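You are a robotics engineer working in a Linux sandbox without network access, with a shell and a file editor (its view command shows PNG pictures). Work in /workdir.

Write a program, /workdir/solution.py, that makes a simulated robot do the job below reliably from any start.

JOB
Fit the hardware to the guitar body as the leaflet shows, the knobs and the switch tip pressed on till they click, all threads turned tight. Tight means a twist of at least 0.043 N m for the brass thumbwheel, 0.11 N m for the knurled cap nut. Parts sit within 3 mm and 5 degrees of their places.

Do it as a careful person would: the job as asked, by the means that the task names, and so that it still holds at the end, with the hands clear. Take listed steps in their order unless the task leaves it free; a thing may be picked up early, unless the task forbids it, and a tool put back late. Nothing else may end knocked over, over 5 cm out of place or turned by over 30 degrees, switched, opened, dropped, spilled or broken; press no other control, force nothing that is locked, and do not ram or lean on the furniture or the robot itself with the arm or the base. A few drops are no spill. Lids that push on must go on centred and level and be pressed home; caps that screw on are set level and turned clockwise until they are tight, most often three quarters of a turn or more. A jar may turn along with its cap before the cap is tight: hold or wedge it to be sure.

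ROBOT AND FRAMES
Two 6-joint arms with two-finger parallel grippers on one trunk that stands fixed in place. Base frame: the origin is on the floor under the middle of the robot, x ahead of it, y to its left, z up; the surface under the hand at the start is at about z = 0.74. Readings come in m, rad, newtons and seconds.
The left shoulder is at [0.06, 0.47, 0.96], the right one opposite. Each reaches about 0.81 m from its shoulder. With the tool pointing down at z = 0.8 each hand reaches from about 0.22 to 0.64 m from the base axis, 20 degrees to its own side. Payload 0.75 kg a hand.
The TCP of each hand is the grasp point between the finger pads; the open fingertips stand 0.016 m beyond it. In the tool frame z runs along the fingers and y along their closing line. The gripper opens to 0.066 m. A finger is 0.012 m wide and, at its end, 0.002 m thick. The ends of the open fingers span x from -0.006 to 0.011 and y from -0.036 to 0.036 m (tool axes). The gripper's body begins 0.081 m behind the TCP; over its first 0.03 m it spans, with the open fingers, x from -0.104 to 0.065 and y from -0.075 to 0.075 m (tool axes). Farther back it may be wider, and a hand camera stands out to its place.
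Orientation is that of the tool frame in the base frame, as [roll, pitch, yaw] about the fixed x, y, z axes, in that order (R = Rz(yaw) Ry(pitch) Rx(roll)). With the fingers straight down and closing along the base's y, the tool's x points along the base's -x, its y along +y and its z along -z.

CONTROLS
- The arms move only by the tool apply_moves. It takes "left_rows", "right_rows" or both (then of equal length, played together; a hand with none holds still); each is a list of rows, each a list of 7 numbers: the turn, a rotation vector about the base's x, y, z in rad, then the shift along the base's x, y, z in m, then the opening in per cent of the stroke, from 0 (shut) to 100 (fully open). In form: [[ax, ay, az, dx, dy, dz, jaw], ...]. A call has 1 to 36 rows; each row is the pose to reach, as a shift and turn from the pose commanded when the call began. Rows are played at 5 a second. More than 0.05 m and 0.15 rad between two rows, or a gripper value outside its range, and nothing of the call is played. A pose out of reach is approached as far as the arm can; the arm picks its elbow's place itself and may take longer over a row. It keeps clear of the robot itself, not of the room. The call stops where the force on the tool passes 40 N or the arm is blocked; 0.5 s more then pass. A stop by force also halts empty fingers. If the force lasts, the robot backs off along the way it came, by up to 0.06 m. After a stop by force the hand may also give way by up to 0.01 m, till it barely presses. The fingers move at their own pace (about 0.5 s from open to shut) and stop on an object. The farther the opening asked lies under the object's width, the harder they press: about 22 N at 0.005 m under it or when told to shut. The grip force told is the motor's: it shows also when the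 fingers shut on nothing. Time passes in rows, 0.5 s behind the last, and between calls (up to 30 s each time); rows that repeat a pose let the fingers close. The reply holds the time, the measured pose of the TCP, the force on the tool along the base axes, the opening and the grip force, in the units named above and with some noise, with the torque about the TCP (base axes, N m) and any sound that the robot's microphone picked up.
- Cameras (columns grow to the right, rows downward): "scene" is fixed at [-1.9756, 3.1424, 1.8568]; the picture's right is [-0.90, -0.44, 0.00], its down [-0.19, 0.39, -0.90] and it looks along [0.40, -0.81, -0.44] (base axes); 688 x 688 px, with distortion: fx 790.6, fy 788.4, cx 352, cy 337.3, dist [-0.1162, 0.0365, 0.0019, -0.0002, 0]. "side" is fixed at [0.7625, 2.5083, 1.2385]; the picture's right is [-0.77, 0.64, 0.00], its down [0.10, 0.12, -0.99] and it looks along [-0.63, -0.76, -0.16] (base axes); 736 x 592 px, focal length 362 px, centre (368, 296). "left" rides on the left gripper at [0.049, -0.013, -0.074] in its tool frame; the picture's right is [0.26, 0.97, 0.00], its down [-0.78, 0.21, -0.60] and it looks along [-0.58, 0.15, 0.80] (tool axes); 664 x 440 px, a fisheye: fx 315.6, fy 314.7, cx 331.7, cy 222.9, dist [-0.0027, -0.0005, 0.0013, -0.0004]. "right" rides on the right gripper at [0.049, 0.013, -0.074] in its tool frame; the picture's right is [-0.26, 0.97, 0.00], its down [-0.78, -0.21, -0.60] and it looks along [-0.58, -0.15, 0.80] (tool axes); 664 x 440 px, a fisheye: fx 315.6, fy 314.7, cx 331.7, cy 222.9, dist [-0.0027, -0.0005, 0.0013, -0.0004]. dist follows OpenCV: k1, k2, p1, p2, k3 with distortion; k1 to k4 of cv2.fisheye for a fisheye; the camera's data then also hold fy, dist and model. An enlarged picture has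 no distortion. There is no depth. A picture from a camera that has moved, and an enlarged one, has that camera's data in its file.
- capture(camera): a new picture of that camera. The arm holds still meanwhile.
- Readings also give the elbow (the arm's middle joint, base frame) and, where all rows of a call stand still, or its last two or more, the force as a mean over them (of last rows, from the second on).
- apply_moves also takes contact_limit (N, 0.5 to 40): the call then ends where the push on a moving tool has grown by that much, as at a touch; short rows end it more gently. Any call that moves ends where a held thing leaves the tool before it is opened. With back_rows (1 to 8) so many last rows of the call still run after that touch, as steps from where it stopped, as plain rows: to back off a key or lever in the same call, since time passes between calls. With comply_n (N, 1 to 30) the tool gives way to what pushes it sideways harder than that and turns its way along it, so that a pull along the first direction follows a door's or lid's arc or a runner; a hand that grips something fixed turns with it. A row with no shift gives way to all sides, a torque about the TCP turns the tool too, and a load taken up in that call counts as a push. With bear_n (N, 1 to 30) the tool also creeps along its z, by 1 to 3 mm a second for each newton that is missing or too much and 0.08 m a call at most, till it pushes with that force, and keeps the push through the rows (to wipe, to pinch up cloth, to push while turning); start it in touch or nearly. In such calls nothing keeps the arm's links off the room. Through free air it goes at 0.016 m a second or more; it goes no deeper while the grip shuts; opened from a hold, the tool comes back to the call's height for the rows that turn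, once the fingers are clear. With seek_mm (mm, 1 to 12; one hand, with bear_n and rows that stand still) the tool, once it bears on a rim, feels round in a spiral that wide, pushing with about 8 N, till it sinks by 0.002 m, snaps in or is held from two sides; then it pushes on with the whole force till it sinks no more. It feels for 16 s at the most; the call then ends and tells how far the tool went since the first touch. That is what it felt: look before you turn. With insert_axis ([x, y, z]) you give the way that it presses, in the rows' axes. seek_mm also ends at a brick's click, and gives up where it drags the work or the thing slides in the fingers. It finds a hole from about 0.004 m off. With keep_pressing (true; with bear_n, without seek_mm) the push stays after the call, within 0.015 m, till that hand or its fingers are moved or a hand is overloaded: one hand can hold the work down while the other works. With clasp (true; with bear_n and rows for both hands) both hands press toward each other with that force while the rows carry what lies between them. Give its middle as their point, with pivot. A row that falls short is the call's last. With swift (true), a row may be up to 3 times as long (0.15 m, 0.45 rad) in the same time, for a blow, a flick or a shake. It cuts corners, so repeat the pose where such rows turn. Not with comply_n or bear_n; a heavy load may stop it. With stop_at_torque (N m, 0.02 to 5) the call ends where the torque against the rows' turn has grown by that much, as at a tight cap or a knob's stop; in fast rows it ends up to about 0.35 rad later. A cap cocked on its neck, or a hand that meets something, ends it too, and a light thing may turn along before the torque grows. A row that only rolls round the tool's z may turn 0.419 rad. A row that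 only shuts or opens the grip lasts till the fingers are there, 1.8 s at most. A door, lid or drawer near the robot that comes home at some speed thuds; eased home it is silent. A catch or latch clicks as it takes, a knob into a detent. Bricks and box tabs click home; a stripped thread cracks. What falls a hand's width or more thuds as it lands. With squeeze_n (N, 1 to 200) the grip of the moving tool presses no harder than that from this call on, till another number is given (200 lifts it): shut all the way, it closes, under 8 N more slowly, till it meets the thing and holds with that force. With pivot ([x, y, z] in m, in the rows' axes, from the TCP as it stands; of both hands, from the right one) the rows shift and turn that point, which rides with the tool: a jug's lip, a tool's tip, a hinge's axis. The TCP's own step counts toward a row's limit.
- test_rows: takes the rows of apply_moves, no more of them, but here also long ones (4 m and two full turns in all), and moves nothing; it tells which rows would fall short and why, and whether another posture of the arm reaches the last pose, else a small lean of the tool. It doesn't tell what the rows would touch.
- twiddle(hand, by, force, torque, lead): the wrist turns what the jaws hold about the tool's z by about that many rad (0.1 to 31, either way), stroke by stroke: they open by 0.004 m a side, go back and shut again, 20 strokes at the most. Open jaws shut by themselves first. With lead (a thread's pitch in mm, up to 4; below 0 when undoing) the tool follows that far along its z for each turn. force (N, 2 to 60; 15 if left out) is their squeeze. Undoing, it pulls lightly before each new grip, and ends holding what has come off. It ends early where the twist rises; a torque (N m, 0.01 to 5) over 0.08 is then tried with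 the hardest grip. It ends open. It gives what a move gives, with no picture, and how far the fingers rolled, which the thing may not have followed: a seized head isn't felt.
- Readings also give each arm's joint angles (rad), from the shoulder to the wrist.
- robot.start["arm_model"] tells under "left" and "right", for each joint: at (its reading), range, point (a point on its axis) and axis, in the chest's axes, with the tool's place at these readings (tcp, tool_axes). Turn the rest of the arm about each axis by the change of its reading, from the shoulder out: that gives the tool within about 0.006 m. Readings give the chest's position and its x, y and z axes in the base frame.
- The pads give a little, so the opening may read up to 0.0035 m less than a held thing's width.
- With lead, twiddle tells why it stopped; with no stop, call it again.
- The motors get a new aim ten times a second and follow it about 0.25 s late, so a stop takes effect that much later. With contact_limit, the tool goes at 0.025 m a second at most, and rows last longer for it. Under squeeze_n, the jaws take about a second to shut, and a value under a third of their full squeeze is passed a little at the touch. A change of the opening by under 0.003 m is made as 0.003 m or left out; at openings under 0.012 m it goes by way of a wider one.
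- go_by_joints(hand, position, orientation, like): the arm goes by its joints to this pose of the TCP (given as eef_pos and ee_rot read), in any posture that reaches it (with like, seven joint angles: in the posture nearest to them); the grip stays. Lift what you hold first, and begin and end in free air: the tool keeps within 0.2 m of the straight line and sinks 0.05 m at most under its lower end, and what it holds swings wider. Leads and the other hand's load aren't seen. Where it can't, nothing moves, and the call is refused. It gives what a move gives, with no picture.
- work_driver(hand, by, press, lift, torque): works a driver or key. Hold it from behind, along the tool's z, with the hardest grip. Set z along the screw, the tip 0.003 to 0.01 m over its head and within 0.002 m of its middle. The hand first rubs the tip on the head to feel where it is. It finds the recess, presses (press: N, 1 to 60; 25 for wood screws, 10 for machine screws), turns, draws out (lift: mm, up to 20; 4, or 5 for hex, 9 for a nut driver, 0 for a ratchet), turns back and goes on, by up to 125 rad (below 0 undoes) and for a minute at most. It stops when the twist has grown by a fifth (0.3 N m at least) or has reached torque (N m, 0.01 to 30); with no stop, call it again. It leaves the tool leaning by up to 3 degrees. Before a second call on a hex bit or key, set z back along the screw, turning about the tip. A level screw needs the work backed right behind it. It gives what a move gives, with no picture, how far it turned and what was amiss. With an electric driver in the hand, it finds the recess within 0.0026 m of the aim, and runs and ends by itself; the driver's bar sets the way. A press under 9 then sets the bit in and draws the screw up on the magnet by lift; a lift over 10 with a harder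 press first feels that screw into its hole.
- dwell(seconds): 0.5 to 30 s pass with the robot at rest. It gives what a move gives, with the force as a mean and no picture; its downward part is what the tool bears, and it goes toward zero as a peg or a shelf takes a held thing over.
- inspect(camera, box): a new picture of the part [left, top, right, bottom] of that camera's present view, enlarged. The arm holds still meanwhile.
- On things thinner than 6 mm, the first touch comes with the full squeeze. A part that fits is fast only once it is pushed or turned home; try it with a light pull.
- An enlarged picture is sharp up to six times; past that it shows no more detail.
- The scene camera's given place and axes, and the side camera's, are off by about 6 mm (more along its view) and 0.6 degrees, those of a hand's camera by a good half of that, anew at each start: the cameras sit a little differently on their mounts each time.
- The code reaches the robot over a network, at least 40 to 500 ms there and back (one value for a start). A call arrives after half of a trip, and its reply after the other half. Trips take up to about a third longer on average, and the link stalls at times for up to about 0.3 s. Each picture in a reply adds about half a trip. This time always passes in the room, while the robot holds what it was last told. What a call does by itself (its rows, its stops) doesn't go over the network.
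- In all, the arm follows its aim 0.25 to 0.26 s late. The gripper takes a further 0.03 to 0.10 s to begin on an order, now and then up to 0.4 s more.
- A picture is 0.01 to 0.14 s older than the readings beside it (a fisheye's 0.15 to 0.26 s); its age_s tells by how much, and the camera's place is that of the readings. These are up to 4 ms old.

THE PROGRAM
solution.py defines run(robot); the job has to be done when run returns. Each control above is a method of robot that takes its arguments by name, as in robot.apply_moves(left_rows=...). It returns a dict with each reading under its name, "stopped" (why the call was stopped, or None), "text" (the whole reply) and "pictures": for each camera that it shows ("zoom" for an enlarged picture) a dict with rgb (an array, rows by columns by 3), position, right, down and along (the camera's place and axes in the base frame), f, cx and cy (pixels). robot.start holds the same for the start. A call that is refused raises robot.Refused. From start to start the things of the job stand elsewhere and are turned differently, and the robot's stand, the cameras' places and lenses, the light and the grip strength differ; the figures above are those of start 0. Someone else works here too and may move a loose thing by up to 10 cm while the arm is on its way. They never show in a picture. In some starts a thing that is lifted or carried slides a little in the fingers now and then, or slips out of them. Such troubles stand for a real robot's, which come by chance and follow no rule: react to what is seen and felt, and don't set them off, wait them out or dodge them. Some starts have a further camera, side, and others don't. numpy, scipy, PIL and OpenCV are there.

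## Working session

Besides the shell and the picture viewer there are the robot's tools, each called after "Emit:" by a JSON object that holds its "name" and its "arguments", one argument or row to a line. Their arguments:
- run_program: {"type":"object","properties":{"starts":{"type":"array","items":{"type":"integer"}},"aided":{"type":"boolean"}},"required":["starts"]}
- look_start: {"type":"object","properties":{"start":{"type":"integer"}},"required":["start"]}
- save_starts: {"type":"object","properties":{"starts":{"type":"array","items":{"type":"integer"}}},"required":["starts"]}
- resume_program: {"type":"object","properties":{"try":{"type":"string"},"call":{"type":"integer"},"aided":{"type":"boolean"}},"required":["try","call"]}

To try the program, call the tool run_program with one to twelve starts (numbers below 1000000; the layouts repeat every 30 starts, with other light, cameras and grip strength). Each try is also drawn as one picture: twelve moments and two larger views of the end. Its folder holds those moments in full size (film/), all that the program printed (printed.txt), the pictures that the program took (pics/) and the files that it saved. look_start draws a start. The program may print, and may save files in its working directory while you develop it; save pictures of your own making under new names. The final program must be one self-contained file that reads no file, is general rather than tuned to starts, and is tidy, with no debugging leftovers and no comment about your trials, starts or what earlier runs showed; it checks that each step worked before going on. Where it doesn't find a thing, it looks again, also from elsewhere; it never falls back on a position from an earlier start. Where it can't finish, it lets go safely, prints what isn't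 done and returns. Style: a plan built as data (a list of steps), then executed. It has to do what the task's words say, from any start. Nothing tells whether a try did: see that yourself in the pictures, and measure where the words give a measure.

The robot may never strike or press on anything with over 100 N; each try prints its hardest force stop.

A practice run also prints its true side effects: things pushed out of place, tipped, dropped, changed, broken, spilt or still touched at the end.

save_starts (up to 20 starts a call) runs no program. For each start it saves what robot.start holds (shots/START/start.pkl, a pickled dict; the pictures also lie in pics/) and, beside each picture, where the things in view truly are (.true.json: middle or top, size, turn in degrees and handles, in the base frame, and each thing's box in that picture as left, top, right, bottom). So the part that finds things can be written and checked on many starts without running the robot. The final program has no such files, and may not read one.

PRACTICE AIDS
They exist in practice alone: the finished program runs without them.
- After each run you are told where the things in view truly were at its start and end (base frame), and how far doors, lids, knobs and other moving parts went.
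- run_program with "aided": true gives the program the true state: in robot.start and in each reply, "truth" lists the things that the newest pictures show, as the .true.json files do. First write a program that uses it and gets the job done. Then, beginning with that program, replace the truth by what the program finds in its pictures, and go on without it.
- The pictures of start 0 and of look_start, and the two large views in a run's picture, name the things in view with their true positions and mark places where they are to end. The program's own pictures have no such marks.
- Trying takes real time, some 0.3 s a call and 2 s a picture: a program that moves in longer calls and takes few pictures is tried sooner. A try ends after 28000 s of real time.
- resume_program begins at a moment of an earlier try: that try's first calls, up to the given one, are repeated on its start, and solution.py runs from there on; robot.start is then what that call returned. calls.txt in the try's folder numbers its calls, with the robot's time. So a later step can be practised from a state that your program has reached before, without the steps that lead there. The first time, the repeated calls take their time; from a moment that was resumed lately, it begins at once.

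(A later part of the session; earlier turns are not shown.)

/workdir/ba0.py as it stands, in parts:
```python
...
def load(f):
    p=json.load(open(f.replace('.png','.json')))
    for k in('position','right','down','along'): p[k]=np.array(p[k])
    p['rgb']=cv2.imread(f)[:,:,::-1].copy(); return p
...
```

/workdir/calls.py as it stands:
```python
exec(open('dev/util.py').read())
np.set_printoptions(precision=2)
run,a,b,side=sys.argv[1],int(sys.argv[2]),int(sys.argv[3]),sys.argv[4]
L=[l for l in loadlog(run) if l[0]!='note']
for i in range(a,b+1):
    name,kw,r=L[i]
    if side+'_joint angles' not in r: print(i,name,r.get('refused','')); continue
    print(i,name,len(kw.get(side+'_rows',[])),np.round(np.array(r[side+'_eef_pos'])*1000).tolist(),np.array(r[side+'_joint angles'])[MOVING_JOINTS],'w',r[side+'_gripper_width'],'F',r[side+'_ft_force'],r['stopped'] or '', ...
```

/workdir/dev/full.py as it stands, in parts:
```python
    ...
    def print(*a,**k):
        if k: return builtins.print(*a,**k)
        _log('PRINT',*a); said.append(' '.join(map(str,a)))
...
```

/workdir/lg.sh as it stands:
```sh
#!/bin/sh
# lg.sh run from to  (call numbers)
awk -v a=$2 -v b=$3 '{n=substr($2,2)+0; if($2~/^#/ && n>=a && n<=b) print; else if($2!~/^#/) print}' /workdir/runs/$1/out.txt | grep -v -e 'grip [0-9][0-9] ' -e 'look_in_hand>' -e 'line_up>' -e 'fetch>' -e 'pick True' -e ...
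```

```bash
cd /workdir && cat src/35_parts.py src/37_recognise.py src/65_scene.py
```

```text
# ---------------------------------------------------------------- the loose parts
# A part's frame lies in the middle of its foot, with z up and x along its length.

def lathe(*profile):
    """Points on a turned part, from pairs of radius and height in mm."""
    return np.vstack([circle(Z * z, radius, around(32)) for radius, z in profile]) * MM


def slab(half_length, half_width, corner, height, chamfer):
    """Points on a block with round corners, from its sizes in mm."""
    quarter = np.linspace(-1, 1, 7) * np.pi / 4
    return np.vstack([circle((x * (half_length - corner), y * (half_width - corner), z),
                             corner - inset, np.arctan2(y, x) + quarter)
                      for inset, z in ((0, 0), (0, height - chamfer), (chamfer, height))
                      for x in (1, -1) for y in (1, -1)]) * MM


@dataclass(eq=False)
class Kind:
    """A kind of part. Its rings are circles on its top or foot: x, height and radius in mm.

    The fingertips stay at grip_height over its foot. A crest stands up between a bar's holes."""
    name: str
    side: str
    colours: list
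    solid: np.ndarray
    rings: list
    grip_height: float
    crest: float = 0.0

    def __post_init__(self):
        self.half_length, self.half_width, self.height = self.solid.max(0)
        self.round = self.half_length < 1.1 * self.half_width
        self.middle = Z * self.height / 2

    def outline(self, frame):
        """Its outline at a pose in the camera frame. Chrome flanks mirror the table and hardly show."""
        from_above = unit(inverse(frame)[:3, 3])[2] > 0.4
        solid = self.solid[self.solid[:, 2] > 0] if self.crest and from_above else self.solid
        return silhouette_edges(solid, frame, 60, ANY)

    def marks(self, frame):
        """Those of its rings that face the camera."""
        out, eye = NO_EDGES, inverse(frame)[:3, 3]
        for x, height, radius in self.rings:
            centre = np.array([x, 0, height]) * MM
            if unit(eye - centre)[2] * (1 if height else -1) > 0.25:
                out += ring_edges(centre, radius * MM, around(12 if radius < 5 else 20), ANY)
        return out

    def edges(self, frame):
        return self.outline(frame) + self.marks(frame)

    def top(self):
        """Only its top, for when the rest is sunk in."""
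        return replace(self, solid=self.solid[self.solid[:, 2] > 0])

    def attitudes(self, yaw):
        """The ways in which it can come to rest, upright ones first."""
        if self.round:
            return ([np.eye(3)] + [turn(X * np.pi)] * (self is not WHEEL)
                    + [turn(Z * angle) @ turn(Y * np.pi / 2) for angle in around(12)])
        return [turn(Z * (yaw + twist * DEG)) @ turn(X * roll * DEG)
                for roll in (0, 90, -90, 180)[:3 if self.crest else 4] for twist in (0, -6, 6)]

    def resting(self, place, rotation, floor):
        """Its pose with its middle over a place and its lowest point on a floor."""
        frame = pose(np.r_[place[:2], 0] - rotation @ self.middle, rotation)
        return raised(frame, floor - carry(frame, self.solid)[:, 2].min())


PICKUP_SOLID = slab(43.1, 17.5, 5, 25, 1)
POLES = [(10.3 * i, 25.6, 2.4) for i in np.arange(6) - 2.5]

WHEEL = Kind("thumbwheel", "right", ["gold"], lathe((9.1, 0), (9.55, 0.5), (9.55, 6.9), (9.1, 7.4)),
             [(0, z, radius) for z in (0, 7.4) for radius in (3.58, 9.1)], 1 * MM)
NUT = Kind("cap nut", "right", ["chrome"], lathe((9, 0), (8.8, 9.7), (8, 11.2), (3.7, 12.8)),
           [(0, 0, 3.3)], 2 * MM)
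KNOB = Kind("knob", "right", ["black"], lathe((11.36, 0), (11.4, 13.6), (10.2, 15.3), (5.8, 16.4)),
            [(0, 0, 3.3)], 3.5 * MM)
TIP = Kind("switch tip", "right", ["cream"], lathe((5.5, 0), (5.6, 12.6), (4.8, 15), (2.7, 16.6)),
           [(0, 0, 2.3)], 3 * MM)
BRIDGE = Kind("bridge", "left", ["chrome", "cream", "gold"], slab(44, 6.9, 6.89, 9, 0.7),
              [(x, z, 2.8) for x in (-37, 37) for z in (0, 9)], 1.5 * MM, 5 * MM)
TAILPIECE = Kind("tailpiece", "left", ["chrome", "cream", "gold"], slab(51, 8.75, 8.74, 11.7, 0.8),
                 [(x, z, 3.3) for x in (-41, 41) for z in (0, 11.7)], 2 * MM, 3.3 * MM)
CREAM_PICKUP = Kind("cream pickup", "left", ["cream"], PICKUP_SOLID, POLES, 14.5 * MM)
BLACK_PICKUP = Kind("black pickup", "left", ["black"], PICKUP_SOLID, POLES, 14.5 * MM)
LOOKALIKES = [[CREAM_PICKUP], [BLACK_PICKUP], [TAILPIECE, BRIDGE], [KNOB], [WHEEL], [NUT, TIP]]


@dataclass(eq=False)
class Part:
    """A part at a pose, and how well the pictures bear that out."""
    kind: Kind
    frame: np.ndarray
    merit: float = 1.0

    @property
    def middle(self):
        return carry(self.frame, self.kind.middle)

    @property
    def solid(self):
        return carry(self.frame, self.kind.solid)

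    @property
    def envelope(self):
        """A convex solid that takes in its crest, too."""
        crest = self.kind.solid[self.kind.solid[:, 2] > 0] * (0.68, 0.8, 1) + Z * self.kind.crest
        return carry(self.frame, np.vstack([self.kind.solid, crest]))

    @property
    def tilt(self):
        return angle_between(self.frame[:3, 2], Z)

    @property
    def lying(self):
        return bool(abs(self.frame[2, 2]) < 0.6)

    @property
    def heading(self):
        """The azimuth of the line across which it is gripped; any will do for a standing round part."""
        if self.kind.round:
            return float(np.arctan2(self.frame[1, 2], self.frame[0, 2])) if self.lying else 0.0
        return yaw_of(self.frame)

    @property
    def width(self):
        return self.kind.height + self.kind.crest / 2 if self.lying and not self.kind.round else (
            2 * self.kind.half_width)

    def seen_from(self, frame):
        return Part(self.kind, frame @ self.frame, self.merit)

    def surroundings(self, margin):
        """Points that frame the part for an enlarged picture."""
        return np.vstack([self.solid[::4] + margin * way for way in (X, -X, Y, -Y)])


# ---------------------------------------------------------------- parts in close pictures

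def colour_match(picture, part):
    """How much of what is in view of a part has its colours."""
    solid = part.solid[::3]
    seen, pixels = picture.sight(np.vstack([part.middle + share * (solid - part.middle)
                                            for share in (0.3, 0.55, 0.8)]))
    if not seen.any():
        return 0.0
    shares = colour_shares(picture.colours(pixels[seen][None])[0], picture.cloth)
    return float(sum(shares[colour] for colour in part.kind.colours).mean())


def refined(picture, part, spread, axes=np.eye(4), reaches=(6, 4, 3, 2, 1.5, 1)):
    """A part fitted to a picture. spread holds the doubts of its place and its turn in the given axes."""
    to_camera = inverse(picture.camera)
    start = to_camera @ part.frame
    fit = fit_edges(picture, part.kind.edges, start, start, spread_of(*spread, to_camera @ axes),
                    reaches, faint=2.0)
    fixed = spread_of(0.01 * MM, 0.01 * DEG)
    outline, marks = (fit_edges(picture, edges_at, fit.frame, fit.frame, fixed, [1], faint)
                      for edges_at, faint in ((part.kind.outline, 2.0), (part.kind.marks, 3.5)))
    part = Part(part.kind, picture.camera @ fit.frame)
    part.merit = outline.share * min(1, outline.matched / 15)
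    if marks.matched + marks.missed:
        part.merit += (0.6 if part.kind.round else 1.0) * (marks.share - 0.5)
    part.merit *= min(1, 0.2 + 2.5 * colour_match(picture, part))
    return part


def slid(picture, part, edges_at, reach):
    """A part moved, level and within reach, to where its edges fit a picture best."""
    seen = inverse(picture.camera) @ part.frame
    middle = carry(seen, part.kind.middle)
    swing, merit = best_shift(picture, edges_at(seen).seen_from(seen), reach / norm(middle), 6.0)
    eye, ray = picture.camera[:3, 3], picture.camera[:3, :3] @ swing @ middle
    shift = eye + ray * (part.middle[2] - eye[2]) / ray[2] - part.middle
    return Part(part.kind, pose(shift) @ part.frame, merit)


def settled(picture, part, uneven=0.0):
    """A part fitted to a picture as resting on a floor, which may be uneven by some height."""
    rolls = part.kind.round and part.lying
    tilt = 15 * DEG if uneven else 3 * DEG if rolls else 0.7 * DEG
    part = refined(picture, part, ((4 * MM, 4 * MM, (0.7 if part.kind.round else 1.3) * MM + uneven / 2),
                                   (tilt, tilt, 12 * DEG if rolls else 4 * DEG)))
    part.merit -= 0.12 * bool(uneven)
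    return part


def likelihood(part):
    return part.merit + 0.06 * (part.tilt < 5 * DEG)


def readings(picture, guess, floors, reach):
    """What may lie near a guess in a close picture, on one of the floors: the likeliest parts."""
    found = []
    for kind in [NUT, TIP] if guess.kind in (NUT, TIP) else [guess.kind]:
        trials = [Part(kind, kind.resting(guess.middle, rotation, floors[0]))
                  for rotation in kind.attitudes(yaw_of(guess.frame))]
        trials = ([slid(picture, trials[0], kind.outline, reach)]
                  + sorted((slid(picture, trial, kind.edges, reach) for trial in trials),
                           key=lambda trial: -trial.merit - 1.0 * (trial.tilt < DEG))[:5])
        for trial in trials:
            ray = trial.middle - picture.camera[:3, 3]
            for floor in floors:
                found.append(settled(picture, Part(kind, pose(ray * (floor - floors[0]) / ray[2]) @ trial.frame)))
            if len(floors) > 1:
                found.append(settled(picture, trial, np.ptp(floors)))
    return sorted(found, key=likelihood)[::-1]


def agreed(pictures, parts):
    """The one of several parts that fits all the pictures best."""
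    def checked(part):
        fits = [refined(picture, part, (1 * MM, 3 * DEG), reaches=(4, 3, 2, 1)) for picture in pictures]
        middle = np.mean([fit.middle for fit in fits], 0)
        step = np.mean([difference(fit.frame, part.frame) for fit in fits], 0)
        scatter = max(norm(fit.middle - middle) for fit in fits)
        return Part(part.kind, nudged(part.frame, step), np.mean([fit.merit for fit in fits]) - 30 * scatter)

    return max(map(checked, parts), key=likelihood)


def in_hand(picture, part, tool):
    """A held part fitted to a picture, allowing for its having slid or swung in the fingers."""
    steady = refined(picture, part, ((1 * MM, 0.4 * MM, 1.3 * MM), np.array([0.7, 3, 0.7]) * DEG), tool)
    if steady.merit > (0.8 if part.kind.round else 1.1):
        return steady
    pinch = carry(tool, (PAD_X, 0, FINGER_TIP - 4 * MM))
    swung = [part.seen_from(pose(pinch) @ pose(rotation=turn(tool[:3, 1] * swing * DEG)) @ pose(-pinch))
             for swing in (0, 7, -7, 15, -15)]
    trials = [slid(picture, Part(trial.kind, raised(trial.frame, -drop * MM)), trial.kind.edges, 1.5 * MM)
              for trial in swung for drop in (-3, 0, 3, 6)]
    moved = [refined(picture, trial, ((1.5 * MM, 0.4 * MM, 2.5 * MM), np.array([1, 6, 1]) * DEG), tool)
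             for trial in sorted(trials, key=lambda trial: -trial.merit)[:3]]
    return max([steady] + moved, key=lambda fit: fit.merit + 0.1 * (fit is steady))


# ---------------------------------------------------------------- what lies where

PEGS = np.array([(x, y, 0) for x in (-45, 0, 45) for y in (-30, 0, 30) if x or y]) * MM
PEG_RADIUS, PEG_HEIGHT = 7 * MM, 6 * MM
NEAR_DECK = (GRID_X < 0.22) & (abs(GRID_Y) < 0.35)     # the deck on which the arms stand
DECK_Z = 0.845


def cylinder(foot, radius, height):
    return np.vstack([circle(foot + Z * z, radius, around(12)) for z in (0, height)])


class Scene:
    """The guitar with its fitted parts, the peg board, the loose parts and what else is in the way."""

    def __init__(self, tracker):
        self.tracker = tracker
        self.board = None
        self.loose = []
        self.foreign = np.zeros(GRID_X.shape, bool)

    @property
    def guitar(self):
        return self.tracker.guitar

    def floor(self):
        """The height at each cell of what a part would rest on."""
        floor = np.full(GRID_X.shape, TABLE_Z)
        if self.board is not None:
            floor[footprint(placed(BOARD_OUTLINE, self.board))] = TABLE_Z + BOARD_HEIGHT
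        floor[footprint(placed(BODY_OUTLINE, self.guitar))] = TABLE_Z + BODY_HEIGHT
        return floor - self.cavities(-2 * MM) * CAVITY_DEPTH

    def cavities(self, margin):
        return np.any([footprint(placed(place[:2] + (CAVITY_HALF + margin) * CORNERS, self.guitar))
                       for place in CAVITIES.values()], 0)

    def pegs(self):
        return [] if self.board is None else list(carry(raised(self.board, BOARD_HEIGHT), PEGS))

    def fixtures(self):
        """Convex solids of all that stands on the guitar."""
        solids = [cylinder(pin.place, pin.base_radius, pin.base_height) for pin in PINS.values()]
        solids += [solid for pin in PINS.values() for solid in pin_solids(pin)]
        return [carry(self.guitar, solid) for solid in solids + [part.envelope for part in self.tracker.fitted]]

    def heights(self, without=None):
        """The height at each cell of the highest thing there."""
        heights = self.floor()
        solids = [part.envelope for part in self.loose if part is not without] + self.fixtures()
        solids += [cylinder(peg, PEG_RADIUS, PEG_HEIGHT) for peg in self.pegs()]
        for solid in sorted(solids, key=lambda solid: solid[:, 2].max()):
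            painted(heights, shadow(solid), solid[:, 2].max())
        return np.maximum(heights, self.foreign * np.where(NEAR_DECK, DECK_Z, TABLE_Z + 0.3))

    def floors_at(self, part):
        """The heights that a part near this place may rest on, the likeliest first."""
        floor = self.floor()
        under = footprint(shadow(part.solid), 2 * MM)
        floors = [floor[cells_of(part.middle)], *np.unique(floor[under])]
        for peg in self.pegs():
            if norm((peg - part.middle)[:2]) < PEG_RADIUS + part.kind.half_length:
                floors.insert(0 if part.kind is WHEEL else len(floors), peg[2] + PEG_HEIGHT)
        floors += [solid[:, 2].max() for solid in self.fixtures() if (footprint(shadow(solid)) & under).any()][:1]
        return list(dict.fromkeys(floors))

    def update(self, pictures, complete=False):
        """Take in wide pictures. Complete ones show the whole table."""
        body = footprint(placed(BODY_OUTLINE, self.guitar))
        chart = Chart(pictures, TABLE_Z + BOARD_HEIGHT + body * BODY_HEIGHT)
        for merit, x, y, yaw in chart.matches(["board"], BOARD_OUTLINE, around(120)[:60],
                                              IN_ZONE & ~body, 2 * MM, 2, 0.9)[:1]:
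            if merit > 0.7:
                self.board = flat_pose(x, y, TABLE_Z, yaw)
        floor = self.floor()
        if complete:
            self.foreign = chart.foreign(grown(np.uint8(floor > TABLE_Z), 20 * MM) > 0)
        free = IN_ZONE & ~(body & (grown(np.uint8(~body), 18 * MM) > 0))
        free &= grown(np.uint8(self.foreign), 8 * MM) == 0
        for solid in self.fixtures():
            free &= ~footprint(shadow(solid), 9 * MM)
        found = chart.parts(floor, free, ~self.cavities(12 * MM))
        unseen = grown(np.uint8(~chart.seen), 8 * MM)
        self.loose = found + [old for old in self.loose if unseen[cells_of(old.middle)] and all(
            norm((old.middle - new.middle)[:2]) > old.kind.half_length + 5 * MM for new in found)]
```

```bash
cd /workdir && ./lg.sh 021_start25 677 780 260; python3 calls.py 021_start25 715 752 right
```

```text
#677 PRINT done: knob onto the second shaft
#677 ==== STEP 12 switch tip onto the lever
#677 examine> switch tip [ 416. -376. 748.3] tilt 0 head 0 m0.84 lean 0 twist 15 off 0
#681 examine switch tip [ 414.7 -372.9 747.2] tilt 0 head 0 m0.98 | err [-4.3 -4.9 -0.8] ttilt 0 tyaw -5.0
#681 pick> right switch tip lean 0 twist 15 off 0
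#683 move miss [0.4 0.2 0.2] z 776.3 F [-0.1 -1.1 1.6]
#684 move miss [1. 0.7 0.3] z 756.6 F [-1.9 -0.9 1.8]
#685 grip 0 -> F [-0.5 0. -0.2]
#686 move miss [-0.9 -0.8 -1.2] z 797.9 F [ 0.9 -0.3 -2.2]
#687 look_in_hand [ 1.9 -0.1 18.1] rot [ 0.4 -1. 0. ] m1.00
#687 insert> 
#688 move miss [0.4 0.9 0. ] z 890.0 F [ 0.9 -0.7 -0.9]
#690 move miss [-1.3 0.1 -0.1] z 841.2 F [ 0.4 -0.2 1.6]
#691 look_in_hand [ 2. -0.1 18.2] rot [ 0.4 -0.5 0. ] m1.00
#692 glance_at_guitar [ 0.3 -0.4 0.9] [ 0.1 -0.1 0. ] place [382. -31.6] 323.5 true [382.8 -29.3] -36 held in G [-88.6 11.3 48.4] tilt 0.7 yaw 90.0 true [-89.1 12.3 49. ] ttilt 1 tyaw 84
#693 move miss [0.6 0.5 1.8] z 825.9 F [ 3. 6.8 -0.9]
#694 move miss [0.7 1. 1.6] z 826.1 F [ 0. -0.9 -1.9]
#695 move miss [0.2 0.5 1. ] z 826.7 F [ 2.1 2.2 -1.3]
#696 move miss [-0. 0. 0.6] z 827.0 F [ 2.5 4.9 -0.7]
#697 move miss [-0.1 -0.7 -4.5] z 823.2 F [-0.7 -1.1 5.5]
#697 depth_in 1.0
#698 rub [1. 1.5] off [0.1 0.5 3.2] F [-4.5 -8.1 2.1]
#698 depth_in 2.3
#698 depth_in 2.3
#698 depth_in 2.3
#699 move miss [-0.1 -0.6 -2.9] z 821.9 F [-3.2 -6.4 1.3]
#699 depth_in 2.3
#699 push_till_click> 
#700 move miss [ -0.4 -1.8 -13.2] z 819.8 F [-2.1 -4.7 13.1]
#701 move miss [ -0.7 -2.7 -19.3] z 819.0 F [-4.2 -8.6 18.1]
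#702 move miss [ -1.6 -5. -20.3] z 814.0 F [ -5.8 -10.1 17.2]
#703 move miss [ -2. -5.7 -20.7] z 809.4 F [-1.5 -4. 17.4]
#704 grip 0 -> F [ 0.6 -2.1 0.1]
#704 push_till_click False
#705 look_in_hand [ 3.3 -1.5 23.9] rot [-1. -2. 0.] m0.77
#705 depth_in 20.3
#710 glance_at_guitar [-0.2 -0.1 0.6] [0.1 0.1 0. ] place [381.7 -32.1] 323.6 true [382.8 -29.3] -36
#711 seen_at_seat 7.2 | true off [-0.5 1.5] foot 19 tilt 5
#715 glance_at_guitar [ 0.4 -0.6 0.9] [-0.1 -0.1 -0. ] place [381.9 -32.5] 323.6 true [382.8 -29.3] -36
#716 seen_at_seat 6.3 | true off [-0.5 1.5] foot 19 tilt 5
#720 glance_at_guitar [-0.4 1. 1.9] [ 0.3 -0.2 -0.1] place [381.8 -32.2] 323.5 true [382.8 -29.3] -36
#721 seen_at_seat 5.7 | true off [-0.5 1.5] foot 19 tilt 5
#721 press_from_above> 
#722 move miss [-0.3 0.1 1.3] z 903.4 F [ 1.4 0.7 -1. ]
#724 move miss [-0.7 -0.5 -1. ] z 856.2 F [0.1 0.8 2.8]
#725 grip 0 -> F [ 0.2 0.7 -1.4]
#726 move miss [-0.3 -0.7 -1.2] z 838.1 F [0.6 0.6 0.2]
#727 move miss [0.6 0.6 2.3] z 834.6 F [ 1.8 3.8 -0.8]
#728 move miss [0.6 0.9 1.4] z 835.5 F [-0.4 0.5 -2.2]
#729 move miss [ 0.4 -0.7 -1.6] z 838.5 F [-0.8 -2.3 0.7]
#730 move miss [0.3 0.3 3.3] z 833.6 F [2.4 3. 0.4]
#731 move miss [-0.5 -0.3 -0.6] z 837.5 F [-0.4 -0.9 -1.9]
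#731 push_till_click> 
#732 move miss [ -0.6 -2.6 -13.7] z 832.9 F [-3.2 -6.6 12.8]
#733 move miss [ -1.1 -3.1 -20.7] z 832.9 F [-3.7 -5.8 18.9]
#734 move miss [ -1.5 -3.8 -26.6] z 832.8 F [ -5.4 -12. 23.4]
#735 move miss [ -1.7 -4.3 -31.6] z 832.8 F [ -6.6 -12.3 26.7]
#736 move miss [ -1.9 -4.8 -36.8] z 833.0 F [ -9. -15.9 29.2]
#737 grip 0 -> F [-0.2 0.6 0.7]
#737 push_till_click False
#738 move miss [-0.5 0.6 -0.3] z 855.5 F [ 0.1 0.5 -1.6]
#740 glance_at_guitar [ 0.4 -0.3 1. ] [ 0. -0.1 -0.1] place [382. -32.3] 323.5 true [382.8 -29.3] -36
#741 seen_at_seat 6.3 | true off [-0.5 1.5] foot 19 tilt 4
#742 move miss [-0.2 0.2 0. ] z 890.0 F [ 0.5 -0.2 -1.6]
#744 move miss [ 1.1 -0.8 0.3] z 853.5 F [0.5 1.5 1.6]
#745 glance_at_guitar [ 0.5 -0.4 0.6] [ 0.1 -0. 0. ] place [382.1 -32.4] 323.5 true [382.8 -29.3] -36
#746 seen_at_seat 6.2 | true off [-0.5 1.5] foot 19 tilt 4
#747 move miss [-0.1 0.2 1.9] z 902.9 F [ 0.6 -0.6 -2.3]
#749 move miss [ 0.6 -1.1 -2.1] z 855.9 F [0.1 1. 1.3]
#750 glance_at_guitar [-0.4 1. 1.7] [ 0.3 -0.2 -0.1] place [382.1 -32.3] 323.5 true [382.8 -29.3] -36
#751 seen_at_seat 5.6 | true off [-0.5 1.5] foot 19 tilt 4
#751 press_from_above False
#751 PRINT switch tip onto the lever: the switch tip is not home
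#751 recover> 
#755 study_guitar> 
#759 glance_at_guitar [0.7 0.3 1. ] [ 0.2 -0.1 -0.1] place [382.7 -32.9] 323.5 true [382.8 -29.3] -36
#762 glance_at_guitar [0.3 0.7 0.3] [ 0.1 -0.1 0.2] place [383. -32.8] 323.6 true [382.8 -29.3] -36
#762 examine> switch tip [317.3 28.1 803.9] tilt 0 head 0 m1.00 None
#773 examine None
#773 look_about> 
#780 update switch tip 458 -402 m0.46; switch tip 508 -394 m0.45; switch tip 548 -386 m0.39; switch tip 636 78 m0.31; cap nut 728 -100 m0.31; switch tip 624 98 m0.31; switch tip 562 -382 m0.30; switch tip 634 56 m0.30; cap nut 898 -196 m0.36
#780 examine> switch tip [ 458. -402. 748.3] tilt 0 head 0 m0.46 lean 29 twist 90 off 0
715 inspect 
716 inspect 
717 apply_moves 2 [317.0, 32.0, 912.0] [ 0.96  0.68  1.1   0.42  1.23 -1.37] w 0.0659 F [2.0, -0.2, -2.3]  []
718 go_by_joints 0 [304.0, 36.0, 907.0] [ 1.23  0.68  1.11 -0.34  1.22  1.3 ] w 0.0659 F [2.8, 5.5, -0.2]  []
719 apply_moves 4 [304.0, 36.0, 857.0] [ 1.24  0.73  1.18 -0.37  1.1   1.35] w 0.0659 F [0.1, 0.8, 1.1]  []
720 inspect 
721 inspect 
722 apply_moves 2 [304.0, 36.0, 906.0] [ 1.23  0.68  1.11 -0.35  1.21  1.3 ] w 0.0659 F [1.4, 0.7, -1.0]  []
723 go_by_joints 0 [313.0, 40.0, 895.0] [ 1.1   0.84  0.8   0.04  1.47 -0.03] w 0.0659 F [-3.5, -7.5, -2.1]  []
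724 apply_moves 3 [314.0, 40.0, 861.0] [ 1.1   0.87  0.86  0.03  1.38 -0.04] w 0.0659 F [0.1, 0.8, 2.8]  []
725 apply_moves 4 [314.0, 40.0, 860.0] [ 1.1   0.87  0.87  0.03  1.38 -0.04] w 0.0 F [0.2, 0.7, -1.4]  []
726 apply_moves 3 [314.0, 41.0, 843.0] [ 1.1   0.89  0.89  0.03  1.33 -0.04] w 0.0 F [0.6, 0.6, 0.2]  []
727 apply_moves 2 [313.0, 39.0, 839.0] [ 1.1   0.89  0.9   0.04  1.32 -0.03] w 0.0 F [1.8, 3.8, -0.8]  []
728 apply_moves 2 [313.0, 39.0, 840.0] [ 1.1   0.89  0.9   0.04  1.33 -0.03] w 0.0 F [-0.4, 0.5, -2.2]  []
729 apply_moves 2 [313.0, 41.0, 843.0] [ 1.1   0.88  0.89  0.04  1.33 -0.04] w 0.0 F [-0.8, -2.3, 0.7]  []
730 apply_moves 2 [313.0, 40.0, 838.0] [ 1.1   0.89  0.91  0.04  1.32 -0.04] w 0.0 F [2.4, 3.0, 0.4]  []
731 apply_moves 2 [314.0, 40.0, 842.0] [ 1.1   0.88  0.9   0.04  1.33 -0.03] w 0.0 F [-0.4, -0.9, -1.9]  []
732 apply_moves 5 [314.0, 42.0, 838.0] [ 1.1   0.89  0.91  0.04  1.3  -0.04] w 0.0 F [-3.2, -6.6, 12.8]  []
733 apply_moves 5 [314.0, 43.0, 838.0] [ 1.1   0.88  0.92  0.04  1.29 -0.04] w 0.0 F [-3.7, -5.8, 18.9]  []
734 apply_moves 6 [315.0, 44.0, 838.0] [ 1.1   0.88  0.92  0.04  1.28 -0.03] w 0.0 F [-5.4, -12.0, 23.4]  []
735 apply_moves 7 [315.0, 44.0, 838.0] [ 1.1   0.88  0.93  0.04  1.27 -0.04] w 0.0 F [-6.6, -12.3, 26.7]  []
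736 apply_moves 8 [315.0, 45.0, 838.0] [ 1.1   0.88  0.93  0.04  1.27 -0.04] w 0.0 F [-9.0, -15.9, 29.2]  []
737 apply_moves 2 [316.0, 46.0, 841.0] [ 1.1   0.87  0.92  0.04  1.28 -0.04] w 0.0 F [-0.2, 0.6, 0.7]  []
738 apply_moves 2 [314.0, 39.0, 860.0] [ 1.1   0.87  0.87  0.03  1.38 -0.04] w 0.0 F [0.1, 0.5, -1.6]  []
739 apply_moves 2 [314.0, 39.0, 862.0] [ 1.1   0.87  0.87  0.03  1.38 -0.04] w 0.0659 F [1.9, 1.7, -0.2]  []
740 inspect 
741 inspect 
742 apply_moves 1 [314.0, 39.0, 895.0] [ 1.1   0.85  0.79  0.03  1.48 -0.03] w 0.0659 F [0.5, -0.2, -1.6]  []
743 go_by_joints 0 [318.0, 32.0, 911.0] [ 0.96  0.68  1.1   0.41  1.22 -1.37] w 0.0659 F [3.1, 6.4, 0.2]  []
744 apply_moves 3 [317.0, 32.0, 861.0] [ 0.96  0.73  1.18  0.44  1.1  -1.44] w 0.0659 F [0.5, 1.5, 1.6]  []
745 inspect 
746 inspect 
747 apply_moves 2 [316.0, 32.0, 910.0] [ 0.96  0.68  1.11  0.42  1.22 -1.38] w 0.0659 F [0.6, -0.6, -2.3]  []
748 go_by_joints 0 [304.0, 36.0, 908.0] [ 1.23  0.67  1.11 -0.34  1.22  1.3 ] w 0.0659 F [3.0, 7.0, -0.1]  []
749 apply_moves 4 [304.0, 36.0, 859.0] [ 1.23  0.73  1.18 -0.36  1.1   1.36] w 0.0659 F [0.1, 1.0, 1.3]  []
750 inspect 
751 inspect 
752 apply_moves 1 [304.0, 35.0, 856.0] [ 1.23  0.73  1.18 -0.36  1.1   1.36] w 0.0659 F [-0.7, -1.1, -1.4]  []
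```

```bash
cd /workdir && grep -n "==== STEP 12" runs/021_start18/out.txt; awk '/==== STEP 12/{f=1} f' runs/021_start18/out.txt | grep -v -e 'look_in_hand>' -e 'line_up>' | sed 's/ T \[[^]]*\]//; s/  */ /g' | cut -c1-230
```

```text
583:1112.0 #631  ==== STEP 12 switch tip onto the lever
1112.0 #631 ==== STEP 12 switch tip onto the lever
1112.0 #631 fetch> 
1112.0 #631 examine> switch tip [ 668. -290. 748.3] tilt 0 head 0 m0.48 lean 22 twist 15 off 0
1117.6 #635 examine switch tip [ 674.9 -295.3 748.5] tilt 0 head 0 m1.00 | err [4.9 2.7 0.5] ttilt 0 tyaw 130.0
1117.6 #635 pick> right switch tip lean 29 twist 15 off 0
1121.1 #636 grip 25 -> F [-4.1 -1.6 0. ] w 25.2 
1122.7 #637 move miss [-0.3 0.2 0.5] z 779.8 F [ 6.3 1.9 -2.7] w 25.2 
1124.1 #638 move miss [-0.1 0.6 -1.5] z 762.1 F [-6.2 -1.1 1.4] w 25.2 
1125.3 #639 move miss [-0.5 -0.6 -1.6] z 762.3 F [-5.9 -0.4 1.8] w 25.2 
1126.7 #640 move miss [-0.7 0.4 -1.5] z 762.2 F [1. 0.2 0. ] w 25.2 
1127.9 #641 move miss [-1.1 0.5 -1.7] z 762.3 F [3.3 0.5 0.8] w 25.2 
1129.1 #642 move miss [-0.2 0.8 0.1] z 760.5 F [ 2.5 -0.2 1. ] w 25.2 
1130.7 #643 grip 0 -> F [-0.4 -0.7 1.2] w 10.0 
1132.5 #644 move miss [-0.1 0.2 2.6] z 797.7 F [-0.6 -0.5 -2.2] w 10.0 
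1132.5 #645 look_in_hand [ 6. -0. 19.7] rot [-0. 27.4 0. ] m1.00
1132.5 #645 pick True
1132.5 #645 insert> 
1134.6 #646 move miss [1.9 0.9 2.3] z 912.6 F [-0.7 0.6 -2.5] w 10.0 
1138.2 #648 move miss [-1.1 -0.7 -1.4] z 844.7 F [-0.3 1.6 0.5] w 10.0 
1138.2 #649 look_in_hand [ 6. -0. 19.7] rot [-0.1 26.8 0. ] m0.85
1138.2 #650 glance_at_guitar [0.5 0.2 0.4] [ 0.2 -0.2 0.2] place [388.3 -30.1] 321.1 true [385.7 -31.7] -40 held in G [-88.2 11.9 50.3] tilt 0.3 yaw 89.4 true [-88.8 11.3 51. ] ttilt 2 tyaw 219
1140.7 #651 move miss [ 0.3 -1.3 -0.6] z 829.9 F [-0.3 0.8 1.8] w 10.0 
1141.9 #652 move miss [ 0.2 -0. 0.3] z 829.0 F [ 2.2 2.6 -1.3] w 10.0 
1143.7 #653 move miss [-0.4 -0.5 -2.5] z 822.8 F [ 0.6 -0.6 3.6] w 10.0 
1143.7 #653 depth_in 3.0
1143.7 #653 depth_in 3.0
1143.7 #653 depth_in 3.0
1143.7 #653 depth_in 3.0
1144.9 #654 move miss [-0.4 -0.4 -1.9] z 822.5 F [-0.3 -1.6 3.2] w 10.0 
1144.9 #654 depth_in 3.3
1144.9 #654 push_till_click> 
1146.5 #655 move miss [ -1.6 -2.5 -12.2] z 820.5 F [-3.6 -6.1 13.6] w 10.0 
1148.3 #656 move miss [ -2.1 -4. -17.8] z 819.1 F [ -5.6 -10.6 19. ] w 10.0 
1150.5 #657 move miss [ -3.7 -6.7 -21.6] z 816.9 F [-4.5 -6.5 18.4] w 10.0 
1152.5 #658 move miss [ -4.3 -8.1 -25.1] z 815.3 F [ -5. -10.4 20.4] w 10.0 
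1154.7 #659 move miss [ -6.4 -10.8 -23.7] z 809.0 F [ 1.2 1.9 14.1] w 9.6 
1155.9 #660 grip 0 -> F [ 1.7 5.6 -0.6] w 9.6 
1155.9 #660 push_till_click False
1155.9 #661 look_in_hand [ 8.4 -2. 21.1] rot [-0.5 27.5 0. ] m0.55
1155.9 #661 depth_in 19.7
1162.7 #666 glance_at_guitar [0.2 0.1 0.2] [ 0.3 -0.2 -0. ] place [388.3 -30.6] 321.1 true [385.7 -30.7] -40
1162.7 #667 seen_at_seat inf | true off [ -1.1 -26.4] foot -3 tilt 89
1169.0 #671 glance_at_guitar [0.9 0.6 0.6] [ 0.2 -0.4 -0. ] place [388.5 -30.2] 321.0 true [385.7 -30.7] -40
1169.0 #672 seen_at_seat inf | true off [ -1.1 -26.4] foot -3 tilt 89
1176.2 #676 glance_at_guitar [-1.1 1.1 -0.1] [0.2 0.1 0.1] place [388.1 -29.8] 321.1 true [385.7 -30.7] -40
1176.2 #677 seen_at_seat inf | true off [ -1.1 -26.4] foot -3 tilt 89
1176.2 #677 PRINT switch tip onto the lever: the switch tip is not home
1176.2 #677 recover> 
1183.0 #681 study_guitar> 
1186.6 #685 glance_at_guitar [-0.5 0.8 -0.2] [0.3 0.1 0. ] place [387.4 -29.9] 321.1 true [385.7 -30.7] -40
1190.7 #688 glance_at_guitar [1.8 0.5 0.2] [-0. -0.5 -0. ] place [387.7 -29.5] 321.1 true [385.7 -30.7] -40
1190.7 #688 fetch> 
1190.7 #688 examine> switch tip [325.9 33.2 803.9] tilt 0 head 0 m1.00 None
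1213.6 #699 examine cap nut [326.2 30.3 790.3] tilt 23 head 0 m0.41 | err [ 32.2 107.3 -14.7] ttilt 0 tyaw -127.0
1213.6 #699 survey> 
1237.0 #715 update knob 268 42 m0.44; switch tip 308 14 m0.81; switch tip 638 88 m0.32; cap nut 326 30 m0.41
1237.0 #715 examine> switch tip [308. 14. 790.3] tilt 0 head 0 m0.81 lean 0 twist 60 off 0
1261.5 #726 examine switch tip [309.4 14.5 786.6] tilt 92 head 71 m0.89 | err [ 2.4 0.5 -0.4] ttilt 89 tyaw -21.0
1261.5 #726 restage> 
1261.5 #726 pick> right switch tip lean 0 twist 0 off 0
1271.0 #731 grip 25 -> F [-0.2 -1.5 -0.6] w 25.5 
1272.2 #732 move miss [ 0.4 -0.2 -2. ] z 818.6 F [-0.3 1. 1.6] w 25.5 
1273.6 #733 move miss [ 0. -0.5 -1.5] z 798.4 F [-0.1 0.7 1.7] w 25.5 
1274.8 #734 move miss [-1. -0.9 -0.7] z 797.7 F [0.7 2. 0.6] w 25.5 
1276.0 #735 move miss [0.1 0.8 0.3] z 796.6 F [-2.5 -4.1 2.2] w 25.5 
1277.6 #736 grip 0 -> F [ 1.3 1.8 -0.5] w 9.6 
1279.4 #737 move miss [0.5 0.4 2.6] z 834.0 F [-0.5 0.6 -1.2] w 9.6 
1279.4 #738 look_in_hand [10.7 0.2 8.8] rot [-0.6 92.1 0. ] m0.88
1279.4 #738 pick True
1279.4 #738 put_down> 
1281.5 #739 move miss [ 0.4 -0. 2.3] z 887.7 F [ 1.9 0.5 -1.8] w 9.6 
1286.3 #741 move miss [ 0.1 0.2 -1.6] z 772.6 F [0.6 0.9 2.2] w 9.6 
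1288.2 #742 move miss [ 2.2 0.5 -0. ] z 755.0 F [-2.3 0.2 3.6] w 9.6 
1292.3 #745 examine> switch tip [ 407.8 -404.5 745.9] tilt 92 head -127 m0.88 None
1314.3 #757 examine switch tip [ 405.8 -405.3 745.4] tilt 88 head -127 m0.97 | err [6.8 1.7 0.4] ttilt 89 tyaw 142.0
1314.3 #757 restage> 
1314.3 #757 pick> right switch tip lean 43 twist 180 off 0
1325.5 #762 grip 25 -> F [ 0.4 -0.4 -3.4] w 25.9 
1326.7 #763 move miss [ 0.2 -0.2 -2.1] z 779.0 F [-2.7 1.6 1.5] w 25.9 
1328.2 #764 move miss [ 0.1 0.3 -0.3] z 757.7 F [-2.8 -1.1 2.1] w 25.9 
1329.8 #765 grip 0 -> F [ 0.6 0.3 -1. ] w 9.6 
1331.5 #766 move miss [ 0. 0.1 -1.2] z 798.9 F [ 2.4 -0.4 -3.1] w 9.6 
1331.5 #767 look_in_hand [-3.3 -0.1 20.5] rot [ 0.1 -45.9 0. ] m0.77
1331.5 #767 pick True
1331.5 #767 put_down> 
1334.2 #768 move miss [-0.9 -0.7 0.6] z 943.3 F [-1.2 0.1 -2.5] w 9.6 
1339.6 #770 move miss [ 0.2 0.7 -0.9] z 775.1 F [-2.6 -1.3 1.4] w 9.6 
1341.4 #771 move miss [-0.2 -0. -0.4] z 758.5 F [-3.3 0.1 1. ] w 9.6 
1345.6 #774 examine> switch tip [ 410.2 -404. 748.4] tilt 9 head 0 m0.77 lean 0 twist 15 off 0
1351.6 #778 examine switch tip [ 410.5 -403.1 748.5] tilt 0 head 0 m1.00 | err [5.5 1.9 0.5] ttilt 0 tyaw 102.0
1351.6 #778 pick> right switch tip lean 0 twist 15 off 0
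1355.5 #779 grip 25 -> F [-0.3 0.2 -0.7] w 25.5 
1356.7 #780 move miss [-0.2 -0.2 0.2] z 777.6 F [-1.3 -1.6 0.9] w 25.5 
1358.0 #781 move miss [ 0.9 -0.1 1.6] z 756.7 F [ 0. -0.2 0.9] w 25.5 
1359.3 #782 move miss [-1.1 -0.3 -1.8] z 760.1 F [ 3.2 1.2 -1.4] w 25.5 
1360.5 #783 move miss [-0.4 -0.2 0.1] z 758.1 F [-0.2 0.3 0.9] w 25.5 
1362.1 #784 grip 0 -> F [-0.9 -0.7 0.5] w 9.6 
1364.0 #785 move miss [-0.3 0. -1. ] z 799.3 F [-0.4 -0.4 -2.1] w 9.6 
1364.0 #786 look_in_hand [ 2.9 -0.2 18.3] rot [ 0.2 -0.1 0. ] m1.00
1364.0 #786 pick True
1364.0 #786 insert> 
1365.8 #787 move miss [-0.3 0. 1.6] z 888.4 F [-0.6 -0.8 -2.2] w 9.6 
1369.7 #789 move miss [ 0.5 -1.8 -3.6] z 845.0 F [0.8 0.3 1.1] w 9.6 
1369.7 #790 look_in_hand [ 3. -0.2 18.4] rot [ 0.3 -0. 0. ] m0.94
1369.7 #791 glance_at_guitar [0.2 0.2 0.3] [ 0.1 -0.1 0. ] place [388.1 -29.4] 321.1 true [385.7 -30.7] -40 held in G [-89.8 10.6 52.5] tilt 0.3 yaw 90.1 true [-89.7 9.3 54. ] ttilt 0 tyaw 192
1372.1 #792 move miss [ 0.2 -1.2 -1.6] z 828.9 F [0.7 1.3 0.8] w 9.6 
1373.3 #793 move miss [ 0.4 -0.5 0.9] z 826.4 F [ 5. 8.2 -0.8] w 9.6 
1374.5 #794 move miss [ 0.3 -0.4 0.8] z 826.5 F [ 4.1 7.9 -0.8] w 9.6 
1375.7 #795 move miss [0.5 0.2 1.7] z 825.6 F [ 4.3 7.3 -1.1] w 9.6 
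1376.9 #796 move miss [-0.4 1.3 1. ] z 826.4 F [-0.9 -1.4 -2.3] w 9.6 
1378.1 #797 move miss [0.2 0.7 0.5] z 826.9 F [ 3.1 4.9 -0.7] w 9.6 
1379.9 #798 move miss [-0.3 0. -3.2] z 821.6 F [0.3 0.3 3.3] w 9.6 
1379.9 #798 depth_in 2.3
1379.9 #798 depth_in 2.3
1379.9 #798 depth_in 2.3
1379.9 #798 depth_in 2.3
1381.1 #799 move miss [-0.2 0. -2.6] z 821.3 F [-3.6 -5.7 0.2] w 9.6 
1381.1 #799 depth_in 2.6
1381.1 #799 push_till_click> 
1382.7 #800 move miss [ -0.4 0.1 -11.2] z 817.6 F [-3.6 -8.9 11.3] w 9.6 
1384.5 #801 move miss [ -0.5 -0.1 -13.7] z 813.1 F [-3.5 -5. 15.1] w 9.6 heard: snap
1385.7 #802 grip 0 -> F [2.3 5.3 3.8] w 9.6 
1385.7 #802 push_till_click True
1390.0 #805 PRINT done: switch tip onto the lever
```

```bash
cd /workdir && cat dev/util.py calls.py src/40_kin.py; python3 - <<'E'
import pickle
L=pickle.load(open('runs/021_start25/log.pkl','rb'))
for l in L[::-1]:
    if l[0]=='apply_moves': print(l[1]); print(l[2]['text']); break
E
```

```text
import pickle, json, glob, os, sys, time
for _f in sorted(glob.glob('/workdir/src/*.py')): exec(compile(open(_f).read(),_f,'exec'))
np.set_printoptions(suppress=True,linewidth=170,precision=3)
def loadlog(run):
    L=pickle.load(open(f'/workdir/runs/{run}/log.pkl','rb'))
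    files={}
    for f in sorted(glob.glob(f'/workdir/runs/{run}/pics/*.png'),key=lambda f:int(os.path.basename(f).split('_')[0])):
        files.setdefault(f.split('_')[-1][:-4],[]).append(f)
    cnt={}
    for name,kw,r in L:
        for k,p in r.get('pictures',{}).items():
            i=cnt.get(k,0); cnt[k]=i+1
            if i<len(files.get(k,[])): p['file']=files[k][i]
    return L
def withrgb(p):
    p=dict(p); p['rgb']=cv2.imread(p['file'])[:,:,::-1]; return p
def campose(p): return pose(p['position'],Rotation.from_matrix(np.array([p['right'],p['down'],p['along']]).T).as_matrix())
def readpose(r,h): return pose(r[h+'_eef_pos'],Rotation.from_euler('xyz',r[h+'_ee_rot']).as_matrix())
def overlay(pic,items=(),sc=1,rot=True,text=None,rad=14):
    im=cv2.resize(np.clip(pic.image[:,:,::-1],0,255).astype(np.uint8),None,fx=sc,fy=sc,interpolation=cv2.INTER_CUBIC if sc>1 else cv2.INTER_AREA)
    for uv,col in items:
        for u in uv:
            if np.abs(u).max()<5000: cv2.circle(im,tuple(np.round(((u+.5)*sc-.5)*16).astype(int).tolist()),rad,col,-1,cv2.LINE_AA,4)
    if rot: im=np.ascontiguousarray(im[::-1,::-1])
    if text: cv2.putText(im,text,(4,14),0,.45,(0,255,255),1,cv2.LINE_AA)
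    return im
def edge_overlay(pic,edges,frame,**kw):
    keep,px,_=project_edges(pic,edges.seen_from(frame))
    return overlay(pic,[(px[keep],(0,255,0)),(px[~keep],(255,0,0))],**kw)
def sheet(ims,cols,out='/tmp/a.png'):
    h=max(i.shape[0] for i in ims);w=max(i.shape[1] for i in ims)
    ims=[cv2.copyMakeBorder(i,0,h-i.shape[0],0,w-i.shape[1],0) for i in ims]
    ims+=[np.zeros_like(ims[0])]*(-len(ims)%cols)
    cv2.imwrite(out,np.vstack([np.hstack(ims[i:i+cols]) for i in range(0,len(ims),cols)]))

def shots(run):
    L=loadlog(run); out=[]
    for i,(n,a,r) in enumerate(L):
        if n=='note' and a[0]=='picture':
            j=i-1
            while L[j][0]=='note': j-=1
            r=L[j][2]; d=dict(a[1]); d.update(run=run,i=j,data=r['pictures'].get('zoom') or r['pictures'][d['side']],truth=r.get('truth')); out.append(d)
    return out
def aspicture(d,fingers=True):
    return Picture(withrgb(d['data']),d['camera'],[carry(inverse(d['mount']),s) for s in finger_solids(d['width'])] if fingers else [])

KINDS={k.name:k for ks in LOOKALIKES for k in ks}
def lp(d): return d and Part(KINDS[d[0]],d[1],d[2])
def shot(run,call):
    d=[s for s in shots(run) if s['call']==call][0]; p=aspicture(d); p.cloth=d['cloth']; return d,p
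def part_overlay(p,part,**kw):
    f=inverse(p.camera)@part.frame
    return edge_overlay(p,part.kind.edges(f),f,**kw)
def restore(run,i):
    s=pickle.load(open(f'/workdir/runs/{run}/state{i}.pkl','rb'))
    S=s['start']
    for p in S['pictures'].values(): p['rgb']=np.zeros((440,664,3))
    class R: start=S; Refused=Exception
    b=Bench(R)
    for k,d in s['arms'].items(): b.arms[k].__dict__.update(d)
    b.arm=b.arms.get(s['arm']); b.tracker.__dict__.update(s['tr']); b.scene.__dict__.update(s['scene']); b.__dict__.update(s['bench'])
    b.tracker.fitted=[lp(p) for p in s['fitted']]; b.scene.loose=[lp(p) for p in s['loose']]
    return b
def arm_at(b,L,s):
    a=b.arms[s['side']]; j=s['i']
    while 'right_eef_pos' not in L[j][2]: j-=1
    a.note(L[j][2]); a.mount=s['mount']; a.cloth=s['cloth']; return a
def gtrue(s):
    G=[t for t in s['truth'] or [] if t['name']=='guitar body']
    if G: G=G[0]; return flat_pose(G['centre'][0],G['centre'][1],.782,np.radians(G['yaw']+90))@pose((.003,-.018,0))
exec(open('dev/util.py').read())
np.set_printoptions(precision=2)
run,a,b,side=sys.argv[1],int(sys.argv[2]),int(sys.argv[3]),sys.argv[4]
L=[l for l in loadlog(run) if l[0]!='note']
for i in range(a,b+1):
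    name,kw,r=L[i]
    if side+'_joint angles' not in r: print(i,name,r.get('refused','')); continue
    print(i,name,len(kw.get(side+'_rows',[])),np.round(np.array(r[side+'_eef_pos'])*1000).tolist(),np.array(r[side+'_joint angles'])[MOVING_JOINTS],'w',r[side+'_gripper_width'],'F',r[side+'_ft_force'],r['stopped'] or '',[l[:160] for l in r['text'].splitlines() if 'short' in l or 'heard' in l])
# ---------------------------------------------------------------- arm kinematics

MOVING_JOINTS = [0, 1, 3, 4, 5, 6]


class Chain:
    """The six joints of an arm, from the model that the robot gives at the start."""

    def __init__(self, model, chest):
        def column(name):
            return np.array(model[name], float)[MOVING_JOINTS]
        self.at, self.limits, self.axes = column("at"), column("range"), unit(column("axis"))
        self.points = carry(chest, column("point"))
        self.axes = self.axes @ chest[:3, :3].T
        self.tool = chest @ pose(model["tcp"], Rotation.from_matrix(np.transpose(model["tool_axes"])).as_matrix())
        self.shoulder = self.points[1]

    def links(self, joints):
        """The tool's pose, and every joint's axis and a point on it."""
        frame, axes, points = np.eye(4), np.zeros((6, 3)), np.zeros((6, 3))
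        for i in range(6):
            axes[i], points[i] = frame[:3, :3] @ self.axes[i], carry(frame, self.points[i])
            rotation = turn(self.axes[i] * (joints[i] - self.at[i]))
            frame = frame @ pose(self.points[i] - rotation @ self.points[i], rotation)
        return frame @ self.tool, axes, points

    def forward(self, joints):
        return self.links(joints)[0]

    def jacobian(self, joints):
        tool, axes, points = self.links(joints)
        return np.c_[np.cross(axes, tool[:3, 3] - points), axes].T

    def solve(self, target, joints):
        """Joint angles for a pose, from rough ones and heedless of limits, and how far they miss it."""
        joints = np.array(joints, float)
        for _ in range(50):
            miss = difference(target, self.forward(joints))
            if abs(miss).max() < 1e-6:
                break
            slope = self.jacobian(joints)
            step = np.linalg.solve(slope.T @ slope + 1e-6 * np.eye(6), slope.T @ miss)
            joints += step * min(1, 0.3 / abs(step).max())
            joints[:3] = np.clip(joints[:3], *self.limits[:3].T)
        return joints, float(abs(miss).max())

    def allows(self, joints, margin=0.0):
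        return bool(np.all((joints > self.limits[:, 0] + margin) & (joints < self.limits[:, 1] - margin)))


{'right_rows': [[0.03459602520660914, -0.016107394536751887, 0.006221478170226726, 0.0011166480424348313, 0.004024579372976067, 0.04311737817811001, 100.0], [0.03470056969518101, -0.01581450081253529, 0.008489810974902033, 0.00040516505269999614, 0.0028135994352039284, 0.06732057969650207, 100.0]]}
clock: 2493.3
left_eef_pos: [0.2729, 0.4031, 1.0023]
left_ee_rot: [-3.114, -0.176, 3.138]
left_ft_force: [0.9, 0.5, 0.3]
left_torque: [0.02, 0.01, -0.05]
left_gripper_width: 0.0659
left_finger_force: 0.0
left_joint angles: [0.243, -0.318, 0.0, 2.107, 0.07, 1.52, 0.23]
left_elbow: [0.0241, 0.4789, 1.264]
right_eef_pos: [0.3037, 0.0283, 0.8942]
right_ee_rot: [3.098, -0.014, 3.12]
right_ft_force: [0.4, -0.6, -2.5]
right_torque: [0.05, -0.01, 0.02]
right_gripper_width: 0.0659
right_finger_force: 0.3
right_joint angles: [1.105, 0.766, 0.0, 0.941, 0.033, 1.401, 1.119]
right_elbow: [0.173, -0.246, 1.1351]
right joints allow a turn about the tool's z of: [1.92, -4.189]
chest position: [0.0, 0.0001, 0.9601]
chest axes: [[1.0, 0.0, 0.0], [0.0, 1.0, 0.0], [0.0, 0.0, 1.0]]
```

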